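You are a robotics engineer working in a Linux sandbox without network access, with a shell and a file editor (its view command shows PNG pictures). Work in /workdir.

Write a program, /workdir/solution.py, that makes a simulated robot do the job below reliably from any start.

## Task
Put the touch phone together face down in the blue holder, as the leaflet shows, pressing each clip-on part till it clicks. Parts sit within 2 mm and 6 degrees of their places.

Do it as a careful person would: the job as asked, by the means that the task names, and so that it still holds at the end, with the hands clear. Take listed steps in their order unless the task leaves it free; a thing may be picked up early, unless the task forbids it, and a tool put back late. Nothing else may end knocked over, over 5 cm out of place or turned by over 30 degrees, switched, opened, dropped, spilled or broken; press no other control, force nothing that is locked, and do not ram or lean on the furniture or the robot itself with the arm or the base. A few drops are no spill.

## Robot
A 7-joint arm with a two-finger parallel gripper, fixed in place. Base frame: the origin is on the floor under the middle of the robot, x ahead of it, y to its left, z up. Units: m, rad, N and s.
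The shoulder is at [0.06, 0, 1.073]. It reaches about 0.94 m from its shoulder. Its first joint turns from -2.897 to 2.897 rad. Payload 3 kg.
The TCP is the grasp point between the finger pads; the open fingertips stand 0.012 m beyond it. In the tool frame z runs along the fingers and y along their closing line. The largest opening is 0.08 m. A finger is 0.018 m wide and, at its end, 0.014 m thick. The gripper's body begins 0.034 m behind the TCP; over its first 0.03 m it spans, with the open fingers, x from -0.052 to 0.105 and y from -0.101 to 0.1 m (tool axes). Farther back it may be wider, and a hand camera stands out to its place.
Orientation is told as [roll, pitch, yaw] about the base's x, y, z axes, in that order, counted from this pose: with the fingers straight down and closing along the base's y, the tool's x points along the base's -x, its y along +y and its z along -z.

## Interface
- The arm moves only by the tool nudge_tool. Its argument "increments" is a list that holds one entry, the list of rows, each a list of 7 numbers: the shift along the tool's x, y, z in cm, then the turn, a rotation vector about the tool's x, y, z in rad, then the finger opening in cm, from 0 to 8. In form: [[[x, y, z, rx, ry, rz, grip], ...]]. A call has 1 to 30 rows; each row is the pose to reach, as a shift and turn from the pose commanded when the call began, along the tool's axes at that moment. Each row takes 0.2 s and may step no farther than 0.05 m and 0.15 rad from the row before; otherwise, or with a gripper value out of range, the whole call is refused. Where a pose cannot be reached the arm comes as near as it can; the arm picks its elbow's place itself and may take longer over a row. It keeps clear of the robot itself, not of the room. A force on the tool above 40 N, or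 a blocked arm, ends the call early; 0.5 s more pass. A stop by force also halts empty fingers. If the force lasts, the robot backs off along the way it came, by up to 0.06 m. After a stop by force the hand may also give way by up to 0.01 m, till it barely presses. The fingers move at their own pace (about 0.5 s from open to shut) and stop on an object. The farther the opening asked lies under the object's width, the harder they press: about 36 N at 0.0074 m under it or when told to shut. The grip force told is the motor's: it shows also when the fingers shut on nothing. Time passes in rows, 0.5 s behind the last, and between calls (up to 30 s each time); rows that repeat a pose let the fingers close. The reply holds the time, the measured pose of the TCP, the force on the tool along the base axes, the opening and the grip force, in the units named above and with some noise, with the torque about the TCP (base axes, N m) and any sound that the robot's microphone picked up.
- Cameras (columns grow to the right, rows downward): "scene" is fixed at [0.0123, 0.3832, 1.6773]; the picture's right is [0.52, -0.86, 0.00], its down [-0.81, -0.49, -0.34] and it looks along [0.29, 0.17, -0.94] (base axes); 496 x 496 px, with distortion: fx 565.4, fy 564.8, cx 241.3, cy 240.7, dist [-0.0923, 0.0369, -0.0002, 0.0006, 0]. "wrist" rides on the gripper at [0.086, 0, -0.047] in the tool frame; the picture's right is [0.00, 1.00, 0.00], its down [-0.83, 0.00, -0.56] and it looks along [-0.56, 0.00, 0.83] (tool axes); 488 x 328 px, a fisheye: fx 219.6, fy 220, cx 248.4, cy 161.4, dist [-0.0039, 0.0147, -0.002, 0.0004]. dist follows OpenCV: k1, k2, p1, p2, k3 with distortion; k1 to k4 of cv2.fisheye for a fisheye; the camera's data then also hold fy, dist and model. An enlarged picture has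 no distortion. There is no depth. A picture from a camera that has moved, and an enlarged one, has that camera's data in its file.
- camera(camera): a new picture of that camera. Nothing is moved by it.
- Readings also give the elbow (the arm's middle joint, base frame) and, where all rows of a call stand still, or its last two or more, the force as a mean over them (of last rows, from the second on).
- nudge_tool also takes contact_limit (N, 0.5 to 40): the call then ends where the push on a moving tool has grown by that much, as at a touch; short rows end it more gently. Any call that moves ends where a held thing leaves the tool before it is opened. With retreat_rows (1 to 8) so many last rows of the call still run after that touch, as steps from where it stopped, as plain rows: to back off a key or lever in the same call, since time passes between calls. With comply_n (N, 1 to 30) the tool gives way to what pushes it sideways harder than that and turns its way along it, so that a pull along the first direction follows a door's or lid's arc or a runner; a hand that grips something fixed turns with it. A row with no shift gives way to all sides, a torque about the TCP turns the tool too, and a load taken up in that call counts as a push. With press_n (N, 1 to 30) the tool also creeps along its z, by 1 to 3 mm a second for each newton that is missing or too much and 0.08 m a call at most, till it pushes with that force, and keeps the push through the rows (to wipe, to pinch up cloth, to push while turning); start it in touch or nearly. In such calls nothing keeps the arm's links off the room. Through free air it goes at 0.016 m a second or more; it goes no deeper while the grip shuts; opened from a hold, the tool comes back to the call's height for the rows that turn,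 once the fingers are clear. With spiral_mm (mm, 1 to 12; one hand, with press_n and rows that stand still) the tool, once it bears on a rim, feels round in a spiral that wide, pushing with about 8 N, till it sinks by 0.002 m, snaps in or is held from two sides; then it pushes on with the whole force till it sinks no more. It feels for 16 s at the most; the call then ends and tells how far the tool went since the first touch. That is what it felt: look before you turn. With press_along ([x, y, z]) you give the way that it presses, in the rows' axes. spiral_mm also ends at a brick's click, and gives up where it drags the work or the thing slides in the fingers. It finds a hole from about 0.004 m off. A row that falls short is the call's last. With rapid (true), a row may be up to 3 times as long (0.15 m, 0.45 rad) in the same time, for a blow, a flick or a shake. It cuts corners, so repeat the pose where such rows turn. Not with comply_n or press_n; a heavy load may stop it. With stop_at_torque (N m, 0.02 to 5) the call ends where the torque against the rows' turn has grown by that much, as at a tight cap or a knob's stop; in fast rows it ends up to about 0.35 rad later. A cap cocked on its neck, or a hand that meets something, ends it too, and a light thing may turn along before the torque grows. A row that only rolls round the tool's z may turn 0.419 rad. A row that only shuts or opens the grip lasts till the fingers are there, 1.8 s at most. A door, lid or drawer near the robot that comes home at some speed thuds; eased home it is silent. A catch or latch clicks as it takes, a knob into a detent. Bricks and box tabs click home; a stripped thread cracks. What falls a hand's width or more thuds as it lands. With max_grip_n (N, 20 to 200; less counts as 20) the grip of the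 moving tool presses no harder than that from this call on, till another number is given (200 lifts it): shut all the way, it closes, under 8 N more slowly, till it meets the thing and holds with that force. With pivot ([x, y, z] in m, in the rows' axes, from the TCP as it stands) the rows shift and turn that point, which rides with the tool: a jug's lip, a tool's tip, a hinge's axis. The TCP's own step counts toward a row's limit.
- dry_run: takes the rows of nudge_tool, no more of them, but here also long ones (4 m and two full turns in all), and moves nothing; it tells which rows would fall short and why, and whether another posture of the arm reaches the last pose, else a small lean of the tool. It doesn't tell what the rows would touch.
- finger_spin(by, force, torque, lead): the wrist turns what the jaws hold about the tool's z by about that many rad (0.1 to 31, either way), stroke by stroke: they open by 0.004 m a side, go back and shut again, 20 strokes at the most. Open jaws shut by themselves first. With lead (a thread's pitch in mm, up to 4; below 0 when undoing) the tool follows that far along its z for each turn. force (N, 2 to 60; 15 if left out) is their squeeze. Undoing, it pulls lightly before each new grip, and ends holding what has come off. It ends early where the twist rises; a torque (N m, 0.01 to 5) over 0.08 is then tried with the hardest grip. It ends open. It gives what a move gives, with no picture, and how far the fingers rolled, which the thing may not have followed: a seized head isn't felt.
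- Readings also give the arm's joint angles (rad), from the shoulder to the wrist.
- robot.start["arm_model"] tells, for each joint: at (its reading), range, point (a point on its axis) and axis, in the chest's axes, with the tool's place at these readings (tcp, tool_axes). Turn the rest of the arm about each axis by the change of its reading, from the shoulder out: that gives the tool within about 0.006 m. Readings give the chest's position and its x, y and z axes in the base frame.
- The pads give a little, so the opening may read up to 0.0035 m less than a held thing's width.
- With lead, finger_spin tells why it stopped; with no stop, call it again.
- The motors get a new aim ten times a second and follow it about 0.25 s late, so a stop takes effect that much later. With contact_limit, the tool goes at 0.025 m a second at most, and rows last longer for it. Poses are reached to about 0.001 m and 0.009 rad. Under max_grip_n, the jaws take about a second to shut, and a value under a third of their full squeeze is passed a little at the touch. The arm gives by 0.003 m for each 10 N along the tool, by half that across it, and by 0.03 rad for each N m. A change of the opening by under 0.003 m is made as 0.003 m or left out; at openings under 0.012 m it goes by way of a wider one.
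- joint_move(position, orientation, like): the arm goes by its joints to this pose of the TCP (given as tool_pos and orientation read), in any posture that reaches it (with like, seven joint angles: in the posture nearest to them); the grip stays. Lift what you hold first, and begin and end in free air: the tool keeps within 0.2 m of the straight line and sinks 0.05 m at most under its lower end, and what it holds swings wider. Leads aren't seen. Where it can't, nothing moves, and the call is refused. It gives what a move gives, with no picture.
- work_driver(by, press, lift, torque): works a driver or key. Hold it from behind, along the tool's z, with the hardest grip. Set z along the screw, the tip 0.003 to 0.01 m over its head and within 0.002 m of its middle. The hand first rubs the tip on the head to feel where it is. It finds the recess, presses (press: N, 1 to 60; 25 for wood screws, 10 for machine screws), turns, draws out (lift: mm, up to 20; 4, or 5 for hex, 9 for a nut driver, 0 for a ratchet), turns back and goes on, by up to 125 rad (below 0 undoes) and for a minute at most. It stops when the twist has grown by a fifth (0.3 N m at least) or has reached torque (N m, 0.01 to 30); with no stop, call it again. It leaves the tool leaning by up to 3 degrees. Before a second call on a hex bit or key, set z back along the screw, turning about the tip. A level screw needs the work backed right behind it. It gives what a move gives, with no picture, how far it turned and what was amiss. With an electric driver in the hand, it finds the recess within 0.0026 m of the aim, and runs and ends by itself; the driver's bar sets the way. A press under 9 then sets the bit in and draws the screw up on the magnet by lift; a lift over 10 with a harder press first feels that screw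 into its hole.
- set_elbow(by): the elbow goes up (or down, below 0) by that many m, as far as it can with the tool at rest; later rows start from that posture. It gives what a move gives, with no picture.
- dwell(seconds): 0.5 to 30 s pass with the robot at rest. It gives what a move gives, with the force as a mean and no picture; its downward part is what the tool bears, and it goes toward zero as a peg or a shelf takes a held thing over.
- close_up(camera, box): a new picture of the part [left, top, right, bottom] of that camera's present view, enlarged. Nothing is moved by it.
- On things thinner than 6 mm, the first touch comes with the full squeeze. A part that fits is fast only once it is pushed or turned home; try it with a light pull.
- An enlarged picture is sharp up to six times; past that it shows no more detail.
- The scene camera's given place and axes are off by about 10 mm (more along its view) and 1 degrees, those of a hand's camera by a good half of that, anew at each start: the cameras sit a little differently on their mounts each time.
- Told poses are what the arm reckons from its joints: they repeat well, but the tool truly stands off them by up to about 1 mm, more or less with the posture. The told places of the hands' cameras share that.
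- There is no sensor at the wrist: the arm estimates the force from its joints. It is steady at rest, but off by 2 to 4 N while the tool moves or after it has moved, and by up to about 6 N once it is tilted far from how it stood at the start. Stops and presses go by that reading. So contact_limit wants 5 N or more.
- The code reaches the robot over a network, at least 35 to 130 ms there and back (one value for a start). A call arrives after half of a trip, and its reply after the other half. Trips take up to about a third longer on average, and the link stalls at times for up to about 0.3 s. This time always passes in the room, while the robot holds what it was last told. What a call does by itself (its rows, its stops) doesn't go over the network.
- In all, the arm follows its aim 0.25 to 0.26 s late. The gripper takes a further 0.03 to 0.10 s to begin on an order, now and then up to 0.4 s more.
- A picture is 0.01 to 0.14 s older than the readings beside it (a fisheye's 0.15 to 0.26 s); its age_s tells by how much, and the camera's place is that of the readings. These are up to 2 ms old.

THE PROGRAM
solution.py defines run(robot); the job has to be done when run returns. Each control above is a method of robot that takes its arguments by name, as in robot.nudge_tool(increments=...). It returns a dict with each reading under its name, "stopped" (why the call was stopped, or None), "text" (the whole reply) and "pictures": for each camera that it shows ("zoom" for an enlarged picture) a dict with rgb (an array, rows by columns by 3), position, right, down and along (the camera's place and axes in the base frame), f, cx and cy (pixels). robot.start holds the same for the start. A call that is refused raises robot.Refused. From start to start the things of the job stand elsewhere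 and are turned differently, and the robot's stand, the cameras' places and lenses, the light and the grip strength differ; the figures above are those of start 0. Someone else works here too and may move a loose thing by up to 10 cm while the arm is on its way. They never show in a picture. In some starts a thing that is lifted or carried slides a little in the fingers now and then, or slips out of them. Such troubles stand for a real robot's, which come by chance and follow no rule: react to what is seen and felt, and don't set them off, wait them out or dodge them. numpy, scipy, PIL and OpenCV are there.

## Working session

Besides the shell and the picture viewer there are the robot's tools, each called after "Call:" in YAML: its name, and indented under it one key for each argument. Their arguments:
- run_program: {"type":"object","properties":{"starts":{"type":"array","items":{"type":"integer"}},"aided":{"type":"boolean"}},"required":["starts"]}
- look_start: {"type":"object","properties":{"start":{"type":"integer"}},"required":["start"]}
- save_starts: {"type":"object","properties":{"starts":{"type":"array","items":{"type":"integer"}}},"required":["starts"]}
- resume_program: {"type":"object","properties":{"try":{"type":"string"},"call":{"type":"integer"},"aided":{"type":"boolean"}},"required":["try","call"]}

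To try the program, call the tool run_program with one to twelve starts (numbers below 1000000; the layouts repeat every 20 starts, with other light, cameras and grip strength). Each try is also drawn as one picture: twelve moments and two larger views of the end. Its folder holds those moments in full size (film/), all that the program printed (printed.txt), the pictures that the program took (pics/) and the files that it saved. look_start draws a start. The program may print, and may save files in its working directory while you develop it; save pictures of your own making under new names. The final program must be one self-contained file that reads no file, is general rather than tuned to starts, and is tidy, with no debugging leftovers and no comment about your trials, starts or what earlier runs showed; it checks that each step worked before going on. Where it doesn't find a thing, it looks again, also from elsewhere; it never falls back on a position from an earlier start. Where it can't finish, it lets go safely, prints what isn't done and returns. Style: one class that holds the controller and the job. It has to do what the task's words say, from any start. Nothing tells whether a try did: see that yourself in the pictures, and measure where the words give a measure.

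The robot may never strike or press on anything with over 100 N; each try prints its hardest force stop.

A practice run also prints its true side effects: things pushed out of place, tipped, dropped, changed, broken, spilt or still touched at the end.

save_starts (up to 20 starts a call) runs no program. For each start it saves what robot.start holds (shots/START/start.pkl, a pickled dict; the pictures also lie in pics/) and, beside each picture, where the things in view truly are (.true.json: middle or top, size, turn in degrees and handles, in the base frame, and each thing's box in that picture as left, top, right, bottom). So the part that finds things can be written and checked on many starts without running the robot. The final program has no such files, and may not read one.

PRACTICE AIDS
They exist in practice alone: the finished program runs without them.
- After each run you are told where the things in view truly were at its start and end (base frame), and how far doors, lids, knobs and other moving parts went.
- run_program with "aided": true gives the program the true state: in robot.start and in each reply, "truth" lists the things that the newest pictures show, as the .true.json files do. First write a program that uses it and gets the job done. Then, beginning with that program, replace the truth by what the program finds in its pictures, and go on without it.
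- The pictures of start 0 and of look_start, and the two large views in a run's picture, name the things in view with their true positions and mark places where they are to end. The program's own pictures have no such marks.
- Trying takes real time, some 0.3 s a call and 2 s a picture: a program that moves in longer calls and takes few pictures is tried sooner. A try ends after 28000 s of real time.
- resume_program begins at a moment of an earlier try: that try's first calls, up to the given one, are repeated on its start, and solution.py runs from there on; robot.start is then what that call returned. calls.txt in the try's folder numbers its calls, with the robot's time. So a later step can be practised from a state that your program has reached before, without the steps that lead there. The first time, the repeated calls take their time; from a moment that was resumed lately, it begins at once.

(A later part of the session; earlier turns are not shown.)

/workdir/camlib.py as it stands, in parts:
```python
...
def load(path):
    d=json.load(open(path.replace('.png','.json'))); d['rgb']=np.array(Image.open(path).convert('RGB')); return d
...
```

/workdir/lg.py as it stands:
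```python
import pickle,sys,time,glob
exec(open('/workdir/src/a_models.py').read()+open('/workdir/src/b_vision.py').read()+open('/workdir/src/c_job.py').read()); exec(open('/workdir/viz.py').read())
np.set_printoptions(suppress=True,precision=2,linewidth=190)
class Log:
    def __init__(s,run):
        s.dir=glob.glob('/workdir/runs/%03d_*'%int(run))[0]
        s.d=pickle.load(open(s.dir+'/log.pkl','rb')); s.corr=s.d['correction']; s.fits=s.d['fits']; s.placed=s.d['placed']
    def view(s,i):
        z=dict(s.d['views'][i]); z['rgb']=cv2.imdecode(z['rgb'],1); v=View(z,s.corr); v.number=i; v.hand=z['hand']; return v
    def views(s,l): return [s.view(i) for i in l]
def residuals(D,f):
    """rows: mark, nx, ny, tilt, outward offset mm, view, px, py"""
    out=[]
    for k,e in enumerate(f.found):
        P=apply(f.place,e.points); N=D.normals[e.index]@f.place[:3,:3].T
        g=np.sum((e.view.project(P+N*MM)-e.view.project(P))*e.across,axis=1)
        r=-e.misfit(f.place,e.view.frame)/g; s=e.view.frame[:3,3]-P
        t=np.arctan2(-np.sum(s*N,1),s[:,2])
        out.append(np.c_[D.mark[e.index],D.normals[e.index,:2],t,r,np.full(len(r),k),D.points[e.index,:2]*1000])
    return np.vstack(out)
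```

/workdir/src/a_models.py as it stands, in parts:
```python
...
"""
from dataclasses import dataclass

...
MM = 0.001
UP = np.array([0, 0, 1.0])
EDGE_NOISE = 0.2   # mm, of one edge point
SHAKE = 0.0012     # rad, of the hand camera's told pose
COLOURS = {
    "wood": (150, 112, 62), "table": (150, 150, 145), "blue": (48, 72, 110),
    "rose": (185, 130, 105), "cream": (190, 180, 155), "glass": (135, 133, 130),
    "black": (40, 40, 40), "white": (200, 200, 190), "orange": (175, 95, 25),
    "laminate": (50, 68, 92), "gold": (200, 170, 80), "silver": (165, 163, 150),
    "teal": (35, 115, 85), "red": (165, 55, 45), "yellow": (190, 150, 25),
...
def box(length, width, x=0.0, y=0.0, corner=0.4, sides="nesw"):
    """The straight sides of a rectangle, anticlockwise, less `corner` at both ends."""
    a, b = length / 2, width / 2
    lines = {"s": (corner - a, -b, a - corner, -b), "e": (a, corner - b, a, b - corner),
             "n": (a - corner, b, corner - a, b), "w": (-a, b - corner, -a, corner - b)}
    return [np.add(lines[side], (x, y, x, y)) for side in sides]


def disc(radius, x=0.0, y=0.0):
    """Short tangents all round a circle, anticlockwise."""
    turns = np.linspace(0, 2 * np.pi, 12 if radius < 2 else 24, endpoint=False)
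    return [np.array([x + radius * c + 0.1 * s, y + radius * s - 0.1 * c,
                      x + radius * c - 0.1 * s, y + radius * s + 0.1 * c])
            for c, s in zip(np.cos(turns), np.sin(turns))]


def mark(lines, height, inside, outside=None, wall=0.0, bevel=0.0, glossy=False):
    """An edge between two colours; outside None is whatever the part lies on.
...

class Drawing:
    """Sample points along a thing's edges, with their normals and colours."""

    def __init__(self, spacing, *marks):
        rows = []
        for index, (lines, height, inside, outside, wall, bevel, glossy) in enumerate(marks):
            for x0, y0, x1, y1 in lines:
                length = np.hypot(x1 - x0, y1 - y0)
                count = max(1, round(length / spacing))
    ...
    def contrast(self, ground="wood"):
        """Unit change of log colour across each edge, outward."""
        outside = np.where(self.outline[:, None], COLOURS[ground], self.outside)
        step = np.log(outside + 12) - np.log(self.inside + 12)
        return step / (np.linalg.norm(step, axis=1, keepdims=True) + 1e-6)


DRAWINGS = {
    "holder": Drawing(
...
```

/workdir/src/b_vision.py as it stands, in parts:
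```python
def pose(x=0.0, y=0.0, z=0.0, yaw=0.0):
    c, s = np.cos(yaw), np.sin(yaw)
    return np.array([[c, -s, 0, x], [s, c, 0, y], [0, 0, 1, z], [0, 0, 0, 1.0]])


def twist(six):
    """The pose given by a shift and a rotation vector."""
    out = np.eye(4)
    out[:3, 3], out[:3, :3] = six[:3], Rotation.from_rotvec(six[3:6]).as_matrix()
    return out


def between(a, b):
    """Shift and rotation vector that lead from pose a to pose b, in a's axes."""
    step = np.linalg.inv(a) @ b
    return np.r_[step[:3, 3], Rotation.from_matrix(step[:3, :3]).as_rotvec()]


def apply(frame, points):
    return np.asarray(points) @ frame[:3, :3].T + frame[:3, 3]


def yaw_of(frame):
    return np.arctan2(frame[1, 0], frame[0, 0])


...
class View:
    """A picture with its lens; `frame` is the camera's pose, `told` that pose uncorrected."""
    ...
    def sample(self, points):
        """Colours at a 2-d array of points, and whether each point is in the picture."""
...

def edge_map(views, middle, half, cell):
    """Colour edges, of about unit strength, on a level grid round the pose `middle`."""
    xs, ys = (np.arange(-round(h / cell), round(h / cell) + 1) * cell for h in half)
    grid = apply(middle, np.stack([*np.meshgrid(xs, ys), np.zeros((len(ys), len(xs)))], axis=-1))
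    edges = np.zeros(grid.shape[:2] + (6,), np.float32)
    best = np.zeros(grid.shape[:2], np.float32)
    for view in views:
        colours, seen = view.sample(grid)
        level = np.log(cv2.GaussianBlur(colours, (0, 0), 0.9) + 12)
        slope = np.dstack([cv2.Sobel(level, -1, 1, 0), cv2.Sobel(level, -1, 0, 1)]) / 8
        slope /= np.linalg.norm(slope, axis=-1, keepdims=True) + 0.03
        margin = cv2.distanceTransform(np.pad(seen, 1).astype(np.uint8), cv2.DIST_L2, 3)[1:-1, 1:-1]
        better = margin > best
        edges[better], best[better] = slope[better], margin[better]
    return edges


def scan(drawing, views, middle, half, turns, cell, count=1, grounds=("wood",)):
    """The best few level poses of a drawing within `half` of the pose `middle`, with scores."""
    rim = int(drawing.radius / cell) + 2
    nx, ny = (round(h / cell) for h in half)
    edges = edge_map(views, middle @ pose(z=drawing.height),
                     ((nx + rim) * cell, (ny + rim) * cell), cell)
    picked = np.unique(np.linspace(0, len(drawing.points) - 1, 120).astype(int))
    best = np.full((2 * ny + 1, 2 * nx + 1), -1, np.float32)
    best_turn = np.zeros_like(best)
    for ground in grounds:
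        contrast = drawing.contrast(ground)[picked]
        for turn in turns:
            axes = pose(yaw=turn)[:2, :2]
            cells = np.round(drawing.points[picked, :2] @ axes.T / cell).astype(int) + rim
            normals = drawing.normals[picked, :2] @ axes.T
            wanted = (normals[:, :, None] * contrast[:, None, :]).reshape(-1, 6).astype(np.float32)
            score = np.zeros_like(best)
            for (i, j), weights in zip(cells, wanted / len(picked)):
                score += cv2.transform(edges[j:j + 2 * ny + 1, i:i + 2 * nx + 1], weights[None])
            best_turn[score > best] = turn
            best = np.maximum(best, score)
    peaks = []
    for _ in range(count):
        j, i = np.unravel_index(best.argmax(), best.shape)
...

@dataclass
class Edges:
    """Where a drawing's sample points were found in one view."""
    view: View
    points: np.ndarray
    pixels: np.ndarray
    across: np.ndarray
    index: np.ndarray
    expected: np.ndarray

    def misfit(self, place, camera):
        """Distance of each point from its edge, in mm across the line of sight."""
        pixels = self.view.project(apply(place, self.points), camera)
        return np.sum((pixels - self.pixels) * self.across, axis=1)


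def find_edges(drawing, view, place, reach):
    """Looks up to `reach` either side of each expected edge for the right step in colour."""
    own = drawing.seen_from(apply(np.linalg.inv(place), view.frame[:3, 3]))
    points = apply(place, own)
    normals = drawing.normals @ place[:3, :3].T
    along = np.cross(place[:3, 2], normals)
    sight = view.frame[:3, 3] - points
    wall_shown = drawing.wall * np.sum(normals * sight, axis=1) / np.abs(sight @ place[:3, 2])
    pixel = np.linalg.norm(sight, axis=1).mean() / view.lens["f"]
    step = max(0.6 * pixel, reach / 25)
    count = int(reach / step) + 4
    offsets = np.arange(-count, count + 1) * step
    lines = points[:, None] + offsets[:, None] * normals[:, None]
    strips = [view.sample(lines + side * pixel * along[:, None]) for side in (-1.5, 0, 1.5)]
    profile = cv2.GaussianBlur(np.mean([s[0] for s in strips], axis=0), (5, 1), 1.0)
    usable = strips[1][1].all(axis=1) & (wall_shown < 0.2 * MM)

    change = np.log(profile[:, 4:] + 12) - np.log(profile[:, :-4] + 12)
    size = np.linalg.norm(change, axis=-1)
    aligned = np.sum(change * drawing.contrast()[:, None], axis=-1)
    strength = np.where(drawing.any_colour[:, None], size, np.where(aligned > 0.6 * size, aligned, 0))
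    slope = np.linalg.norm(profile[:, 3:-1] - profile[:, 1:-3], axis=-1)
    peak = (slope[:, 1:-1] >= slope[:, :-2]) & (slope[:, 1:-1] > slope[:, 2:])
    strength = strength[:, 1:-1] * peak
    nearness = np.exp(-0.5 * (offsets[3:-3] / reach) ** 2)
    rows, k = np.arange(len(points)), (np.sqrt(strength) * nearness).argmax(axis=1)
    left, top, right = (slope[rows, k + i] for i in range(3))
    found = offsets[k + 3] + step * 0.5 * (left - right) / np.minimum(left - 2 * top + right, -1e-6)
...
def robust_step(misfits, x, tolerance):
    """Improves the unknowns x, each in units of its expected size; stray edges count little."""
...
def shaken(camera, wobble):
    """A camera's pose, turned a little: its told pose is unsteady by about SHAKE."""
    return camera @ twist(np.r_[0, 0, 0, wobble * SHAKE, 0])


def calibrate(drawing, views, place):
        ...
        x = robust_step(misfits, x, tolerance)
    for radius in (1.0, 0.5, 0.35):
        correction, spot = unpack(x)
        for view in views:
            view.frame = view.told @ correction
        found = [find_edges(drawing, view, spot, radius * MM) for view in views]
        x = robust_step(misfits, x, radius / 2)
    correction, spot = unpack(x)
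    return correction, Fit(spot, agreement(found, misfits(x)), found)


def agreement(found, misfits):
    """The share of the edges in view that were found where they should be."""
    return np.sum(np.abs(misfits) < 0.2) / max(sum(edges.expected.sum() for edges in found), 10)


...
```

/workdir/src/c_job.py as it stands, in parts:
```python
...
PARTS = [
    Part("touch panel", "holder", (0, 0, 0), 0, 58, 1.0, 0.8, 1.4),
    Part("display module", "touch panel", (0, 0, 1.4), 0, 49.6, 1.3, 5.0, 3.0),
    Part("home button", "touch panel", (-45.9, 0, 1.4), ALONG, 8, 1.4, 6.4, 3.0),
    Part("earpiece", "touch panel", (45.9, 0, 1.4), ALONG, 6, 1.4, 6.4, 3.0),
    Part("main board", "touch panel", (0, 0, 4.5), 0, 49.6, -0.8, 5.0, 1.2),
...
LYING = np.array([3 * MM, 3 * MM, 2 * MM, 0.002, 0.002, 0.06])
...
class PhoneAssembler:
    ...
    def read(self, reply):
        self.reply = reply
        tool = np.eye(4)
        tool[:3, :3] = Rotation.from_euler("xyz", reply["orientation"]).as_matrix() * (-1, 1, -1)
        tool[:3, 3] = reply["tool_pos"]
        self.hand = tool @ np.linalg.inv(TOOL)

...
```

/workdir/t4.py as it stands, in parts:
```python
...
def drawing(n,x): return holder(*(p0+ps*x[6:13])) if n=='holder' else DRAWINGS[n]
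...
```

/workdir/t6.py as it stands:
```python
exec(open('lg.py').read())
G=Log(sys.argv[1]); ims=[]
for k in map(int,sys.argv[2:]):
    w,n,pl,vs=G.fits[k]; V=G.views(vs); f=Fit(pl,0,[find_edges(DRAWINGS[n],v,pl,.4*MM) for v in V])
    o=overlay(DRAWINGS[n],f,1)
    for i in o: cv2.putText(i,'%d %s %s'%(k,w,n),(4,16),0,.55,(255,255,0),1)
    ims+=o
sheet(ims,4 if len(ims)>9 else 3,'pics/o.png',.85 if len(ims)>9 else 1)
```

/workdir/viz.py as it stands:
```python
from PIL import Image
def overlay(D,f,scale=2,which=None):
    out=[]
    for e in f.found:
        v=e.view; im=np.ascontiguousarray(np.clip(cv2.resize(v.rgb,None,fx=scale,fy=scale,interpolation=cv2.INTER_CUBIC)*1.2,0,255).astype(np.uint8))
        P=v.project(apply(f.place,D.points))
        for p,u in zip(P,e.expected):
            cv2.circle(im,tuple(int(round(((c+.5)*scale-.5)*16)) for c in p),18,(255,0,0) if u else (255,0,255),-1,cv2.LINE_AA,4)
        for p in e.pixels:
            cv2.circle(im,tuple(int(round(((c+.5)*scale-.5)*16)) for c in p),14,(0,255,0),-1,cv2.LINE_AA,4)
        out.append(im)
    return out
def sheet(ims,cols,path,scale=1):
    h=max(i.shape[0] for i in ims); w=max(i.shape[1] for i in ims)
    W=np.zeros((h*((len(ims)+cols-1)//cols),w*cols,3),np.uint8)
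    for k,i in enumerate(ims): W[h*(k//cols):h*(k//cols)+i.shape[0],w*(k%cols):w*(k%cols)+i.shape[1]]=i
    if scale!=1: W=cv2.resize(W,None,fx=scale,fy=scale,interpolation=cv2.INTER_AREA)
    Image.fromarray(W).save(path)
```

```bash
cd /workdir
python3 - <<'E'
s=open('src/a_models.py').read()
a=s.index('class Drawing:'); b=s.index('DRAWINGS = {')
s=s[:a]+'''def tone(colours):
    return np.log(np.asarray(colours, np.float32) + 12)


class Drawing:
    """Sample points along a thing's edges, with their normals and colours."""

    def __init__(self, spacing, *marks):
        rows, self.inside = [], []
        for index, (lines, height, inside, outside, wall, bevel, glossy) in enumerate(marks):
            self.inside.append(inside)
            step = tone(COLOURS[outside or "wood"]) - tone(COLOURS[inside])
            for x0, y0, x1, y1 in lines:
                length = np.hypot(x1 - x0, y1 - y0)
                count = max(1, round(length / spacing))
                for t in (np.arange(count) + 0.5) / count:
                    rows.append([x0 + t * (x1 - x0), y0 + t * (y1 - y0), height,
                                 (y1 - y0) / length, (x0 - x1) / length, 0, wall, bevel, index,
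                                 outside is None or glossy, *(step / np.linalg.norm(step))])
        rows = np.array(rows, float)
        self.points, self.normals = rows[:, :3] * MM, rows[:, 3:6]
        self.wall, self.bevel, self.mark = rows[:, 6] * MM, rows[:, 7] * MM, rows[:, 8].astype(int)
        self.any_colour, self.contrast = rows[:, 9] > 0, rows[:, 10:13]
        self.height = float(np.median(self.points[:, 2]))
        self.radius = float(np.linalg.norm(self.points[:, :2], axis=1).max())

    def seen_from(self, eye):
        """The sample points, moved round their bevels to where an eye at that place sees them."""
        sight = eye - self.points
        tilt = np.arctan2(-np.sum(sight * self.normals, axis=1), sight[:, 2])[:, None]
        return self.points + self.bevel[:, None] * (
            (np.cos(tilt) - 1) * self.normals + (np.sin(tilt) - 1) * UP)

    def spread_out(self, count):
        """About `count` of the sample points, as many from each mark."""
        share = (np.arange(count // len(self.inside)) + 0.5) / (count // len(self.inside))
        groups = [np.flatnonzero(self.mark == index) for index in range(len(self.inside))]
        return np.concatenate([group[(share * len(group)).astype(int)] for group in groups])

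    def without(self, hidden):
        """A copy that lacks the sample points marked as hidden."""
        other = copy.copy(self)
        for name in ("points", "normals", "wall", "bevel", "mark", "any_colour", "contrast"):
            setattr(other, name, getattr(self, name)[~hidden])
        return other


DRAWINGS = {
    "holder": Drawing(
        2.0,
        mark(box(136, 84, corner=4, sides="ns") + box(136, 24, 0, 26, sides="ew")
             + box(136, 24, 0, -26, sides="ew"), 0, "blue", "table", 18, 2.25),
        mark([(45.95, 5.4, 45.95, -5.4), (46.76, -5.49, 53.24, -0.61),
              (53.24, 0.61, 46.76, 5.49)] * 3, 0, "yellow", "blue")),
    "touch panel": Drawing(
        2.0,
        mark(box(111.9, 58, corner=10), 4.5, "rose", None, 4.5),
        mark(box(67.9, 46), 1.3, "glass", "cream", glossy=True),
        mark(box(5, 12, 45.9) * 3, 1.3, "black", "cream")),
    "display module": Drawing(
        2.0,
        mark(box(73, 49.6), 3.0, "white", None, 3.0),
        mark(box(13.9, 30, -28.95, sides="nes"), 2.9, "orange", "white")),
    "home button": Drawing(
        0.8,
        mark(box(8, 18, corner=1), 3.0, "amber", None, 3.0, 0.4),
        mark(disc(1.63) * 3, 3.0, "black", "amber")),
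    "earpiece": Drawing(
        0.8,
        mark(box(6, 15, corner=0.7), 3.0, "black", None, 3.0, 0.2),
        mark(box(3.7, 10.1), 3.0, "white", "black")),
    "main board": Drawing(
        2.0,
        mark(box(104, 49.8, corner=7), 1.2, "laminate", None, 1.2),
        mark(box(26.05, 20.05, -2), 1.2, "gold", "laminate"),
        mark(box(23.9, 17.9, -2), 1.2, "laminate", "gold"),
        mark(box(13.1, 15, 22, -8.9), 2.1, "silver", "laminate", 1.0),
        mark(box(5.9, 14, -44.05, 4), 2.1, "silver", "laminate", 1.0),
        mark([line for y in (-4, -8, -12) for line in box(4.1, 2.5, 36, y)],
             1.2, "gold", "laminate")),
    "camera": Drawing(
        0.6,
        mark(box(9, 9, corner=0.7), 5.0, "black", None, 5.0),
        mark(disc(1.63) * 3, 7.1, "lens", "black", glossy=True)),
    "shield can": Drawing(
        1.0,
        mark(box(23.9, 17.95, corner=0.6), 2.3, "silver", None, 2.3, 0.3),
        mark([line for x in (-7, 0, 7) for y in (-4, 4) for line in disc(0.6, x, y)],
             2.3, "black", "silver")),
    "inner frame": Drawing(
        2.0,
        mark(box(111.9, 58, corner=10), 5.5, "rose", None, 5.5),
        mark(box(15.6, 26, 24, -11, sides="ew") + box(15.6, 12, 24, 15, sides="ew"),
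             6.1, "black", "cream", 1.6),
        mark(box(6.1, 6.1, 24, -11.05) + box(6.1, 6.1, 24, 14.95), 6.1, "gold", "black"),
        mark(box(46, 35, -12, sides="nsw"), 4.5, "glass", "cream", glossy=True),
        mark(box(11.9, 11.9, 44, 7.9), 4.5, "black", "cream", -0.2)),
    "coin motor": Drawing(
        0.8,
        mark(disc(5.02), 3.3, "silver", None, 3.3),
        mark(disc(3.83), 3.3, "green", "silver")),
    "ringer": Drawing(
        1.0,
        mark(box(10, 22, corner=0.8), 3.8, "black", None, 3.8, 0.4),
        mark(box(7.3, 17.1), 3.8, "red", "black")),
    "memory card": Drawing(
        0.8,
        mark(box(15, 6.4, 0, -2.3, sides="esw"), 1.1, "black", None, 1.1),
        mark(box(15, 4.4, 0, 3.3, sides="new"), 1.1, "red", None, 1.1),
        mark(box(15, 4.4, 0, 3.3, sides="s"), 1.1, "red", "black")),
    "sim card": Drawing(
        1.0,
        mark([(-7.1, -12.5, 7.1, -12.5), (7.5, -12.1, 7.5, 7.6), (2.6, 12.5, -7.1, 12.5),
              (-7.5, 12.1, -7.5, -12.1)], 0.85, "yellow", None, 0.85),
        mark([(7.1, 8.45, 3.5, 12.05)] * 3, 0.85, "yellow", "black")),
    "battery": Drawing(
        1.5,
        mark([(-23.4, -18.9, 19.6, -18.9), (19.6, 18.9, -23.4, 18.9), (-24.4, 18, -24.4, -18)],
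             4.7, "teal", None, 4.7, 0.4),
        mark(box(24.5, 9.25, -7.3, -10.55), 4.7, "white", "teal"),
        mark([(20.45, -18, 20.45, 18)], 4.7, "teal", "black"),
        mark([line for y in (-9, 0, 9) for line in box(3.2, 3.7, 22.9, y, sides="ns")],
             4.7, "gold", "black")),
    "back cover": Drawing(
        2.0,
        mark(box(111.9, 58, corner=10), 5.3, "rose", None, 5.3),
        mark(disc(5.4, 44, 8), 5.3, "white", "rose", glossy=True),
        mark(disc(3.7, 44, 8), 5.3, "black", "white"),
        mark(box(6.9, 16, -45.95, sides="ew") * 2, 5.3, "black", "rose")),
}
HOLDER = DRAWINGS["holder"]

'''
s=s.replace("from dataclasses import","import copy\nfrom dataclasses import")
open('src/a_models.py','w').write(s)

s=open('src/b_vision.py').read()
a=s.index('def edge_map('); b=s.index('@dataclass\nclass Edges')
s=s[:a]+'''def edge_map(views, middle, half, cell):
    """Colour edges of about unit strength, and tones, on a grid round the pose `middle`."""
    xs, ys = (np.arange(-h, h + 1) * cell for h in half)
    grid = apply(middle, np.stack([*np.meshgrid(xs, ys), np.zeros((len(ys), len(xs)))], axis=-1))
    edges, tones, weight = (np.zeros(grid.shape[:2] + (n,), np.float32) for n in (6, 3, 1))
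    for view in views:
        colours, seen = view.sample(grid)
        level = tone(cv2.GaussianBlur(colours, (0, 0), 0.9))
        slope = np.dstack([cv2.Sobel(level, -1, 1, 0), cv2.Sobel(level, -1, 0, 1)]) / 8
        slope /= np.linalg.norm(slope, axis=-1, keepdims=True) + 0.03
        edges += slope * seen[..., None]
        tones += tone(colours) * seen[..., None]
        weight += seen[..., None]
    return edges / np.maximum(weight, 1), tones / np.maximum(weight, 1)


def likeness(tones, colour):
    """How well tones match a named colour, from 0 to 1; tint counts more than brightness."""
    difference = tones - tone(COLOURS[colour])
    bright = difference.mean(axis=-1)
    tint = np.sum((difference - bright[..., None]) ** 2, axis=-1)
    return np.exp(-tint / 0.1 - bright ** 2 / 0.9)


def scan(drawing, views, middle, half, turns, cell, count=1):
    """The best few poses of a drawing in the plane of `middle`, within `half`, with scores."""
    rim = int(drawing.radius / cell) + 3
    nx, ny = (round(h / cell) for h in half)
    edges, tones = edge_map(views, middle @ pose(z=drawing.height), (nx + rim, ny + rim), cell)
    fills = [likeness(tones, colour) for colour in drawing.inside]
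    picked, filled = drawing.spread_out(96), drawing.spread_out(48)
    inner = drawing.points[filled] - drawing.normals[filled] * max(0.6 * MM, 0.9 * cell)
    best = np.full((2 * ny + 1, 2 * nx + 1), -1, np.float32)
    best_turn = np.zeros_like(best)
    for turn in turns:
        axes = pose(yaw=turn)[:2, :2]
        normals = drawing.normals[picked, :2] @ axes.T
        wanted = (normals[:, :, None] * drawing.contrast[picked, None, :]).reshape(-1, 1, 6)
        score = np.zeros_like(best)
        cells = np.round(drawing.points[picked, :2] @ axes.T / cell).astype(int) + rim
        for (i, j), weights in zip(cells, wanted * 0.65 / len(picked)):
            score += cv2.transform(edges[j:j + 2 * ny + 1, i:i + 2 * nx + 1], weights)
        cells = np.round(inner[:, :2] @ axes.T / cell).astype(int) + rim
        for (i, j), index in zip(cells, drawing.mark[filled]):
            score += fills[index][j:j + 2 * ny + 1, i:i + 2 * nx + 1] * (0.35 / len(filled))
        best_turn[score > best] = turn
        best = np.maximum(best, score)
    peaks = []
    for _ in range(count):
        j, i = np.unravel_index(best.argmax(), best.shape)
        peaks.append((float(best[j, i]),
                      middle @ pose((i - nx) * cell, (j - ny) * cell, yaw=best_turn[j, i])))
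        cv2.circle(best, (int(i), int(j)), int(0.6 * rim) + 2, -1, -1)
    return peaks


def best_match(drawing, views, guesses, half, turns, cell):
    """The best score and pose from scans round several guesses, such as at several heights."""
    return max((scan(drawing, views, guess, half, turns, cell)[0] for guess in guesses),
               key=lambda peak: peak[0])


def turns_within(drawing, angle, cell):
    """Turns up to `angle` either way, so close that no edge moves by much more than a cell."""
    count = int(np.ceil(angle * drawing.radius / (1.5 * cell)))
    return np.linspace(-angle, angle, 2 * count + 1)


'''+s[b:]
s=s.replace("change = np.log(profile[:, 4:] + 12) - np.log(profile[:, :-4] + 12)","change = tone(profile[:, 4:]) - tone(profile[:, :-4])")
s=s.replace("drawing.contrast()[:, None]","drawing.contrast[:, None]")
a=s.index('def agreement('); 
s=s[:a]+'''@dataclass
class Fit:
    """A measured pose, and the shares of the edges in view that agree with it."""
    place: np.ndarray
    quality: float   # of all edges
    weakest: float   # of the mark that agrees least
    found: list

    @classmethod
    def judge(cls, drawing, place, found, misfits):
        marks = np.concatenate([drawing.mark[edges.index] for edges in found])
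        agreeing = np.bincount(marks[np.abs(misfits) < 0.2], minlength=len(drawing.inside))
        expected = sum(np.bincount(drawing.mark[edges.expected], minlength=len(drawing.inside))
                       for edges in found)
        return cls(place, agreeing.sum() / max(expected.sum(), 10),
                   np.min((agreeing + 1) / (expected + 1)), found)


def fit(drawing, views, start, spread, prior=None, reach=MM):
    """Refines the pose `start` of a drawing, held to `prior` by the deviations `spread`."""
    prior = start if prior is None else prior

    def misfits(x):
        place = prior @ twist(x[:6] * spread)
        return np.concatenate([edges.misfit(place, shaken(edges.view.frame, wobble))
                               for edges, wobble in zip(found, x[6:].reshape(-1, 2))])

    x = np.r_[between(prior, start) / spread, np.zeros(2 * len(views))]
    for radius in (reach, reach * 0.65, 0.5 * MM, 0.4 * MM):
        found = [find_edges(drawing, view, prior @ twist(x[:6] * spread), radius) for view in views]
        x = robust_step(misfits, x, radius / MM / 2)
    return Fit.judge(drawing, prior @ twist(x[:6] * spread), found, misfits(x))


'''
s=s.replace("Fit(spot, agreement(found, misfits(x)), found)","Fit.judge(drawing, spot, found, misfits(x))")
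s=s.replace("SHAKE = 0.0012","SHAKE = 0.001")
open('src/b_vision.py','w').write(s)
s=open('src/a_models.py').read().replace("SHAKE = 0.0012 ","SHAKE = 0.001  "); open('src/a_models.py','w').write(s)
s=open('t6.py').read().replace("Fit(pl,0,","Fit(pl,0,0,"); open('t6.py','w').write(s)
E
cat > t8.py <<'E'
exec(open('lg.py').read())
G=Log(7); G.corr=np.load('c7.npy'); H=G.placed['holder']
spots=[(x,y) for y, xs in ((-0.13, (-0.17, 0.02, 0.21)), (-0.01, (0.21, 0.02, -0.17))) for x in xs]
for P in PARTS:
    D=DRAWINGS[P.name]; cell=(1.5 if D.radius>.025 else .8)*MM; t=time.time(); out=[]
    for v,(x,y) in zip(G.views(range(11,17)),spots):
        out+=scan(D,[v],H@pose(x,y,-2*MM),(.11,.1),turns_within(D,.15,cell),cell,2)
    out.sort(key=lambda p:-p[0]); print('%-14s %.1fs'%(P.name,time.time()-t),' '.join('%.2f(%d,%d)'%(s,*between(H,p)[:2]*1000) for s,p in out[:7]))
print()
for k,(w,n,pl,vs) in enumerate(G.fits):
    if w in('measure','inspect'):
        D=DRAWINGS[n]; V=G.views(vs); t=time.time(); g=pose(*pl[:2,3],H[2,3]-.002 if w=='measure' else pl[2,3]+.0014,yaw_of(pl))
        if k in (43,44): g[2,3]=H[2,3]+.0065
        cell=(.6 if D.radius>.025 else .3)*MM
        sc,p=best_match(D,V,[g@pose(z=z*MM) for z in np.arange(-2,2.1,.5)],(.004,.004),turns_within(D,.1,cell),cell); f=fit(D,V,p,LYING,reach=.7*MM)
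        print(k,w[:4],n,'%.2f q %.2f w %.2f z %.2f  %.1fs'%(sc,f.quality,f.weakest,(f.place[2,3]-H[2,3])*1000,time.time()-t))
for k in range(20):
    S=pickle.load(open(f'shots/{k}/start.pkl','rb')); v=View(S['pictures']['scene'])
    print(k,' '.join('%.2f(%.2f,%.2f,%d)'%(s,*p[:2,3],np.degrees(yaw_of(p))) for s,p in scan(HOLDER,[v],pose(.4,.3,.758),(.5,.6),np.radians(np.arange(-180,180,5)),.003,3)))
E
python3 t8.py
```

```text
touch panel    0.5s 0.76(-177,-130) 0.56(191,-149) 0.46(73,-184) 0.44(72,-140) 0.43(69,37) 0.42(-149,-95) 0.42(-183,-55)
display module 0.4s 0.87(-179,-47) 0.85(-177,-47) 0.47(176,-151) 0.43(-191,-130) 0.39(292,-31) 0.39(278,-128) 0.38(-79,45)
home button    0.7s 0.61(-23,-149) 0.49(27,-104) 0.48(216,-140) 0.46(215,-130) 0.44(27,-106) 0.43(212,-62) 0.41(213,-72)
earpiece       0.5s 0.66(-71,-149) 0.64(-70,-149) 0.54(-142,-150) 0.53(176,-78) 0.51(156,-166) 0.49(155,-142) 0.46(197,89)
main board     0.5s 0.62(-177,31) 0.30(105,90) 0.30(-207,55) 0.28(103,90) 0.28(-60,-29) 0.27(-46,-29) 0.27(-272,-56)
camera         0.5s 0.62(71,-149) 0.45(-69,-152) 0.44(-32,-32) 0.44(32,-31) 0.44(-186,33) 0.43(-73,-152) 0.42(-93,-3)
shield can     0.8s 0.79(24,-149) 0.42(-163,-31) 0.41(215,-170) 0.39(-132,-146) 0.37(194,-133) 0.37(-154,-32) 0.36(-7,62)
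inner frame    0.5s 0.80(191,-151) 0.35(-122,-116) 0.34(-123,-158) 0.33(-38,-59) 0.33(97,-103) 0.32(97,-28) 0.32(72,85)
coin motor     0.5s 0.83(-23,-105) 0.63(-23,-105) 0.58(233,24) 0.38(-171,-34) 0.35(-170,-34) 0.35(-130,-146) 0.35(176,-78)
ringer         0.8s 0.58(-71,-105) 0.54(-71,-105) 0.48(-71,-105) 0.43(-71,-105) 0.33(217,-141) 0.31(-78,-36) 0.30(216,-160)
memory card    0.9s 0.67(71,-105) 0.42(-70,-112) 0.42(71,-105) 0.42(216,-135) 0.41(-170,74) 0.41(-195,74) 0.40(216,-150)
sim card       0.8s 0.59(25,-106) 0.46(23,-104) 0.37(24,-120) 0.36(46,-7) 0.34(-233,0) 0.33(-206,-46) 0.33(-206,-46)
battery        0.3s 0.67(190,-67) 0.63(190,-67) 0.32(-159,-59) 0.32(-161,-56) 0.30(-159,-35) 0.29(109,-143) 0.29(-144,85)
back cover     0.5s 0.65(188,13) 0.45(178,-151) 0.41(-191,-131) 0.39(-215,-44) 0.39(-19,-155) 0.38(-164,89) 0.38(-55,-98)

2 meas touch panel 0.52 q 0.41 w 0.07 z -1.30  0.3s
3 meas touch panel 0.71 q 0.96 w 0.93 z -2.07  0.4s
6 insp touch panel 0.67 q 0.98 w 0.96 z 0.03  0.4s
8 meas display module 0.88 q 0.94 w 0.92 z -1.70  0.2s
11 insp display module 0.87 q 0.99 w 0.99 z 1.37  0.2s
12 insp display module 0.87 q 0.96 w 0.95 z 1.48  0.2s
14 meas home button 0.79 q 0.97 w 0.95 z -2.22  0.1s
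17 insp home button 0.77 q 0.97 w 0.95 z 0.99  0.1s
18 insp home button 0.79 q 0.99 w 0.98 z 1.31  0.1s
20 meas earpiece 0.34 q 0.46 w 0.25 z -3.36  0.1s
21 meas earpiece 0.31 q 0.28 w 0.23 z -0.72  0.1s
22 meas earpiece 0.90 q 1.00 w 1.00 z -1.77  0.1s
25 insp earpiece 0.88 q 1.00 w 1.00 z 1.29  0.1s
26 insp earpiece 0.85 q 1.00 w 1.00 z 1.42  0.1s
28 meas main board 0.81 q 0.99 w 0.96 z -1.94  0.4s
31 insp main board 0.81 q 0.97 w 0.94 z 4.31  0.4s
32 insp main board 0.82 q 0.92 w 0.84 z 4.57  0.4s
34 meas camera 0.70 q 0.97 w 0.94 z -1.38  0.1s
37 insp camera 0.62 q 0.67 w 0.59 z 8.49  0.1s
38 insp camera 0.60 q 0.83 w 0.82 z 8.06  0.1s
40 meas shield can 0.92 q 0.98 w 0.95 z -2.50  0.1s
43 insp shield can 0.87 q 0.99 w 0.97 z 5.77  0.1s
44 insp shield can 0.67 q 0.71 w 0.61 z 4.74  0.1s
46 meas inner frame 0.82 q 0.99 w 0.98 z -2.08  0.4s
49 insp inner frame 0.83 q 0.99 w 0.92 z 5.69  0.4s
50 insp inner frame 0.83 q 0.98 w 0.76 z 4.42  0.4s
52 meas coin motor 0.89 q 1.00 w 1.00 z -2.02  0.1s
55 insp coin motor 0.86 q 1.00 w 1.00 z 8.75  0.1s
56 insp coin motor 0.87 q 1.00 w 1.00 z 8.71  0.1s
58 meas ringer 0.21 q 0.39 w 0.37 z -4.28  0.1s
59 meas ringer 0.34 q 0.43 w 0.33 z -4.21  0.1s
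60 meas ringer 0.24 q 0.22 w 0.22 z -0.64  0.1s
61 meas ringer 0.24 q 0.19 w 0.16 z -0.85  0.1s
62 meas ringer 0.85 q 1.00 w 1.00 z -1.72  0.1s
65 insp ringer 0.77 q 0.92 w 0.85 z 8.85  0.1s
66 insp ringer 0.82 q 1.00 w 1.00 z 9.25  0.1s
68 meas memory card 0.39 q 0.77 w 0.69 z -1.53  0.1s
71 insp memory card 0.37 q 0.72 w 0.03 z 13.17  0.1s
72 insp memory card 0.37 q 0.67 w 0.05 z 14.34  0.1s
74 meas sim card 0.88 q 0.99 w 0.99 z -2.02  0.1s
77 insp sim card 0.88 q 0.99 w 0.99 z 12.06  0.1s
78 insp sim card 0.87 q 0.98 w 0.97 z 10.69  0.1s
80 meas battery 0.82 q 1.00 w 1.00 z -2.12  0.1s
83 insp battery 0.80 q 1.00 w 0.99 z 10.43  0.1s
84 insp battery 0.81 q 1.00 w 1.00 z 9.14  0.1s
86 meas back cover 0.79 q 0.99 w 0.99 z -2.04  0.3s
89 insp back cover 0.74 q 0.98 w 0.96 z 11.14  0.3s
90 insp back cover 0.72 q 0.99 w 0.99 z 9.91  0.3s
0 0.45(0.34,0.68,-45) 0.33(0.20,0.83,-135) 0.32(0.79,0.34,-54)
1 0.44(0.69,0.18,-84) 0.37(0.58,0.10,90) 0.34(0.64,0.15,179)
2 0.50(0.47,0.62,-45) 0.34(0.40,0.57,-45) 0.33(0.33,0.76,-149)
3 0.45(0.23,0.69,-45) 0.32(0.22,0.60,-175) 0.32(0.45,0.73,-45)
4 0.46(0.37,0.63,-45) 0.32(0.30,0.77,135) 0.31(0.55,0.68,39)
5 0.39(0.24,0.70,-45) 0.35(0.69,0.35,-50) 0.30(0.42,0.75,30)
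6 0.40(0.41,0.64,-39) 0.39(0.87,0.29,-50) 0.33(0.49,0.62,-164)
7 0.49(0.24,0.69,-45) 0.33(0.42,0.82,-60) 0.32(0.09,0.81,-159)
8 0.43(0.34,0.63,-45) 0.33(0.51,0.69,30) 0.31(0.20,0.79,-135)
9 0.41(0.33,0.69,-45) 0.35(0.23,0.60,-30) 0.34(0.29,0.53,115)
10 0.41(0.27,0.66,-45) 0.36(0.72,0.32,-50) 0.30(0.80,0.26,144)
11 0.48(0.38,0.70,-45) 0.35(0.33,0.55,115) 0.34(0.27,0.61,-25)
12 0.47(0.29,0.68,-45) 0.32(0.24,0.63,-100) 0.31(0.21,0.82,135)
13 0.47(0.28,0.65,-45) 0.37(0.21,0.61,-45) 0.32(0.46,0.71,35)
14 0.39(0.41,0.71,-45) 0.29(0.87,0.38,-50) 0.28(0.27,0.86,-149)
15 0.39(0.44,0.56,-50) 0.27(0.39,0.65,90) 0.27(0.38,0.58,120)
16 0.47(0.35,0.59,-45) 0.37(0.34,0.50,179) 0.35(0.30,0.54,-104)
17 0.53(0.70,0.33,-90) 0.33(0.75,0.48,90) 0.33(0.64,0.27,135)
18 0.42(0.39,0.71,-39) 0.32(0.26,0.85,-149) 0.32(0.38,0.65,-139)
19 0.46(0.48,0.69,-45) 0.33(0.65,0.67,135) 0.31(0.33,0.81,-159)
```

```bash
cd /workdir && cat > t9.py <<'E'
exec(open('lg.py').read())
G=Log(7); G.corr=np.load('c7.npy'); H=G.placed['holder']; ims=[]
for k,z in ((34,-2),(37,7),(38,5.7),(44,5.7)):
    w,n,pl,vs=G.fits[k]
    D=DRAWINGS[n]; V=G.views(vs); g=pose(*pl[:2,3],H[2,3]+z*MM,yaw_of(pl)); cell=.3*MM
    print([ '%.2f'%scan(D,V,g@pose(z=d*MM),(.004,.004),turns_within(D,.1,cell),cell)[0][0] for d in np.arange(-2,3.1,.5)])
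    sc,p=best_match(D,V,[g],(.004,.004),turns_within(D,.1,cell),cell); f=fit(D,V,p,LYING,reach=.7*MM); print(sc,f.quality,(f.place[2,3]-H[2,3])*1000)
    ims+=overlay(D,f,1)
sheet(ims,4,'pics/o.png',.85)
E
python3 t9.py
```

```text
['0.52', '0.53', '0.55', '0.57', '0.62', '0.66', '0.66', '0.70', '0.69', '0.70', '0.72']
0.6197755336761475 0.9666666666666667 -1.4035410767115897
['0.48', '0.52', '0.54', '0.58', '0.62', '0.59', '0.62', '0.58', '0.60', '0.56', '0.54']
0.6212206482887268 0.68 8.447729572469198
['0.42', '0.43', '0.46', '0.48', '0.51', '0.55', '0.54', '0.56', '0.59', '0.59', '0.56']
0.5069620013237 0.8866666666666667 5.877675750550537
['0.57', '0.61', '0.65', '0.68', '0.66', '0.59', '0.55', '0.54', '0.53', '0.55', '0.52']
0.6574865579605103 0.7177700348432056 4.737688381312166
```

View /workdir/pics/o.png

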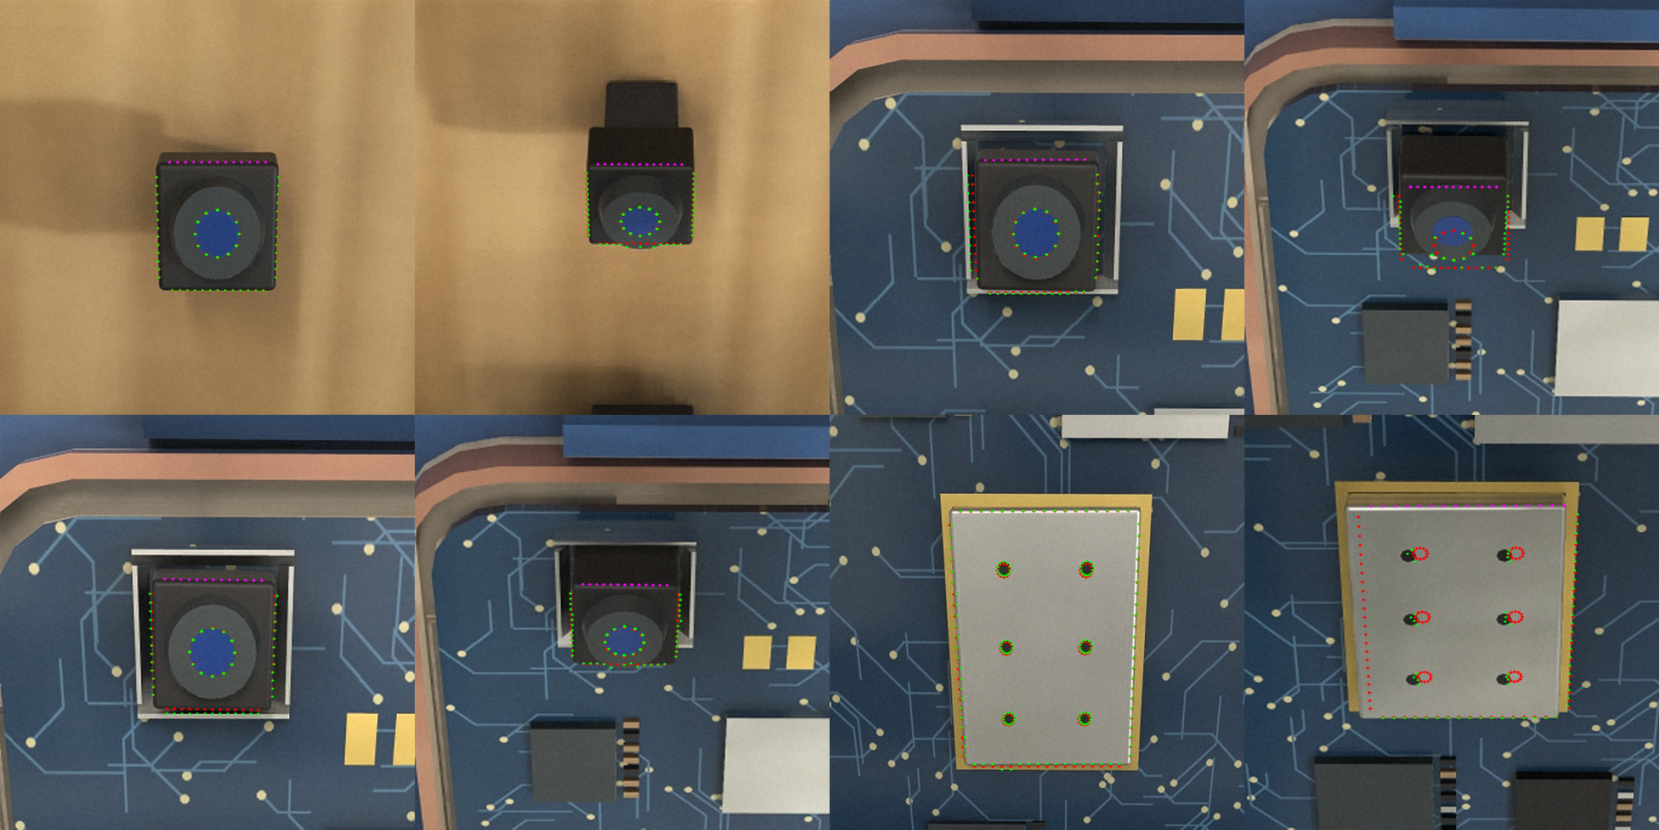

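```bash
cd /workdir && cat > t10.py <<'E'
exec(open('lg.py').read())
G=Log(7); M=[np.linalg.inv(v.hand)@v.told for v in G.views(range(len(G.d['views'])))]
E=np.array([between(M[50],m) for m in M])*1000; E-=np.median(E,0); print(np.median(abs(E),0)*1.48)
for i,e in enumerate(E):
    if np.linalg.norm(e[:3])>.45 or np.linalg.norm(e[3:])>3 or i in(112,113): print(i,e,G.d['views'][i].get('age_s'))
print(G.d['views'][5].keys())
E
python3 t10.py; grep -n -B3 -A3 "596" runs/007_start16/calls.txt | head -30
```

```text
[0.19 0.17 0.13 1.24 0.62 0.68]
8 [ 0.01 -0.05  0.49 -0.98 -0.08  1.35] 0.232
69 [-0.33  0.16 -0.33 -0.46  0.54  1.25] 0.231
84 [-0.42 -0.18  0.05  0.48  0.25 -0.69] 0.241
86 [ 0.01 -0.46  0.18  0.05 -0.65 -0.49] 0.247
112 [-0.2   0.03 -0.    0.27  0.3  -0.51] 0.249
113 [-0.9  -0.41 -0.04  0.24 -0.13 -0.64] 0.231
128 [ 0.28  0.08 -0.38 -1.17  0.73 -0.02] 0.235
144 [ 0.31 -0.35  0.01 -0.84 -0.72  0.54] 0.226
176 [-0.33  0.23  0.29  0.89 -0.01  0.23] 0.233
193 [-0.04 -0.45 -0.21 -0.09 -0.85  0.49] 0.229
dict_keys(['position', 'right', 'down', 'along', 'f', 'cx', 'cy', 'age_s', 'rgb', 'hand', 'opening'])
593-593 796.3 s nudge_tool
594-594 796.4 s close_up
595-595 797.9 s nudge_tool
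596:596 799.1 s nudge_tool
597-597 800.4 s nudge_tool
598-598 802.0 s nudge_tool
599-599 803.2 s nudge_tool
```

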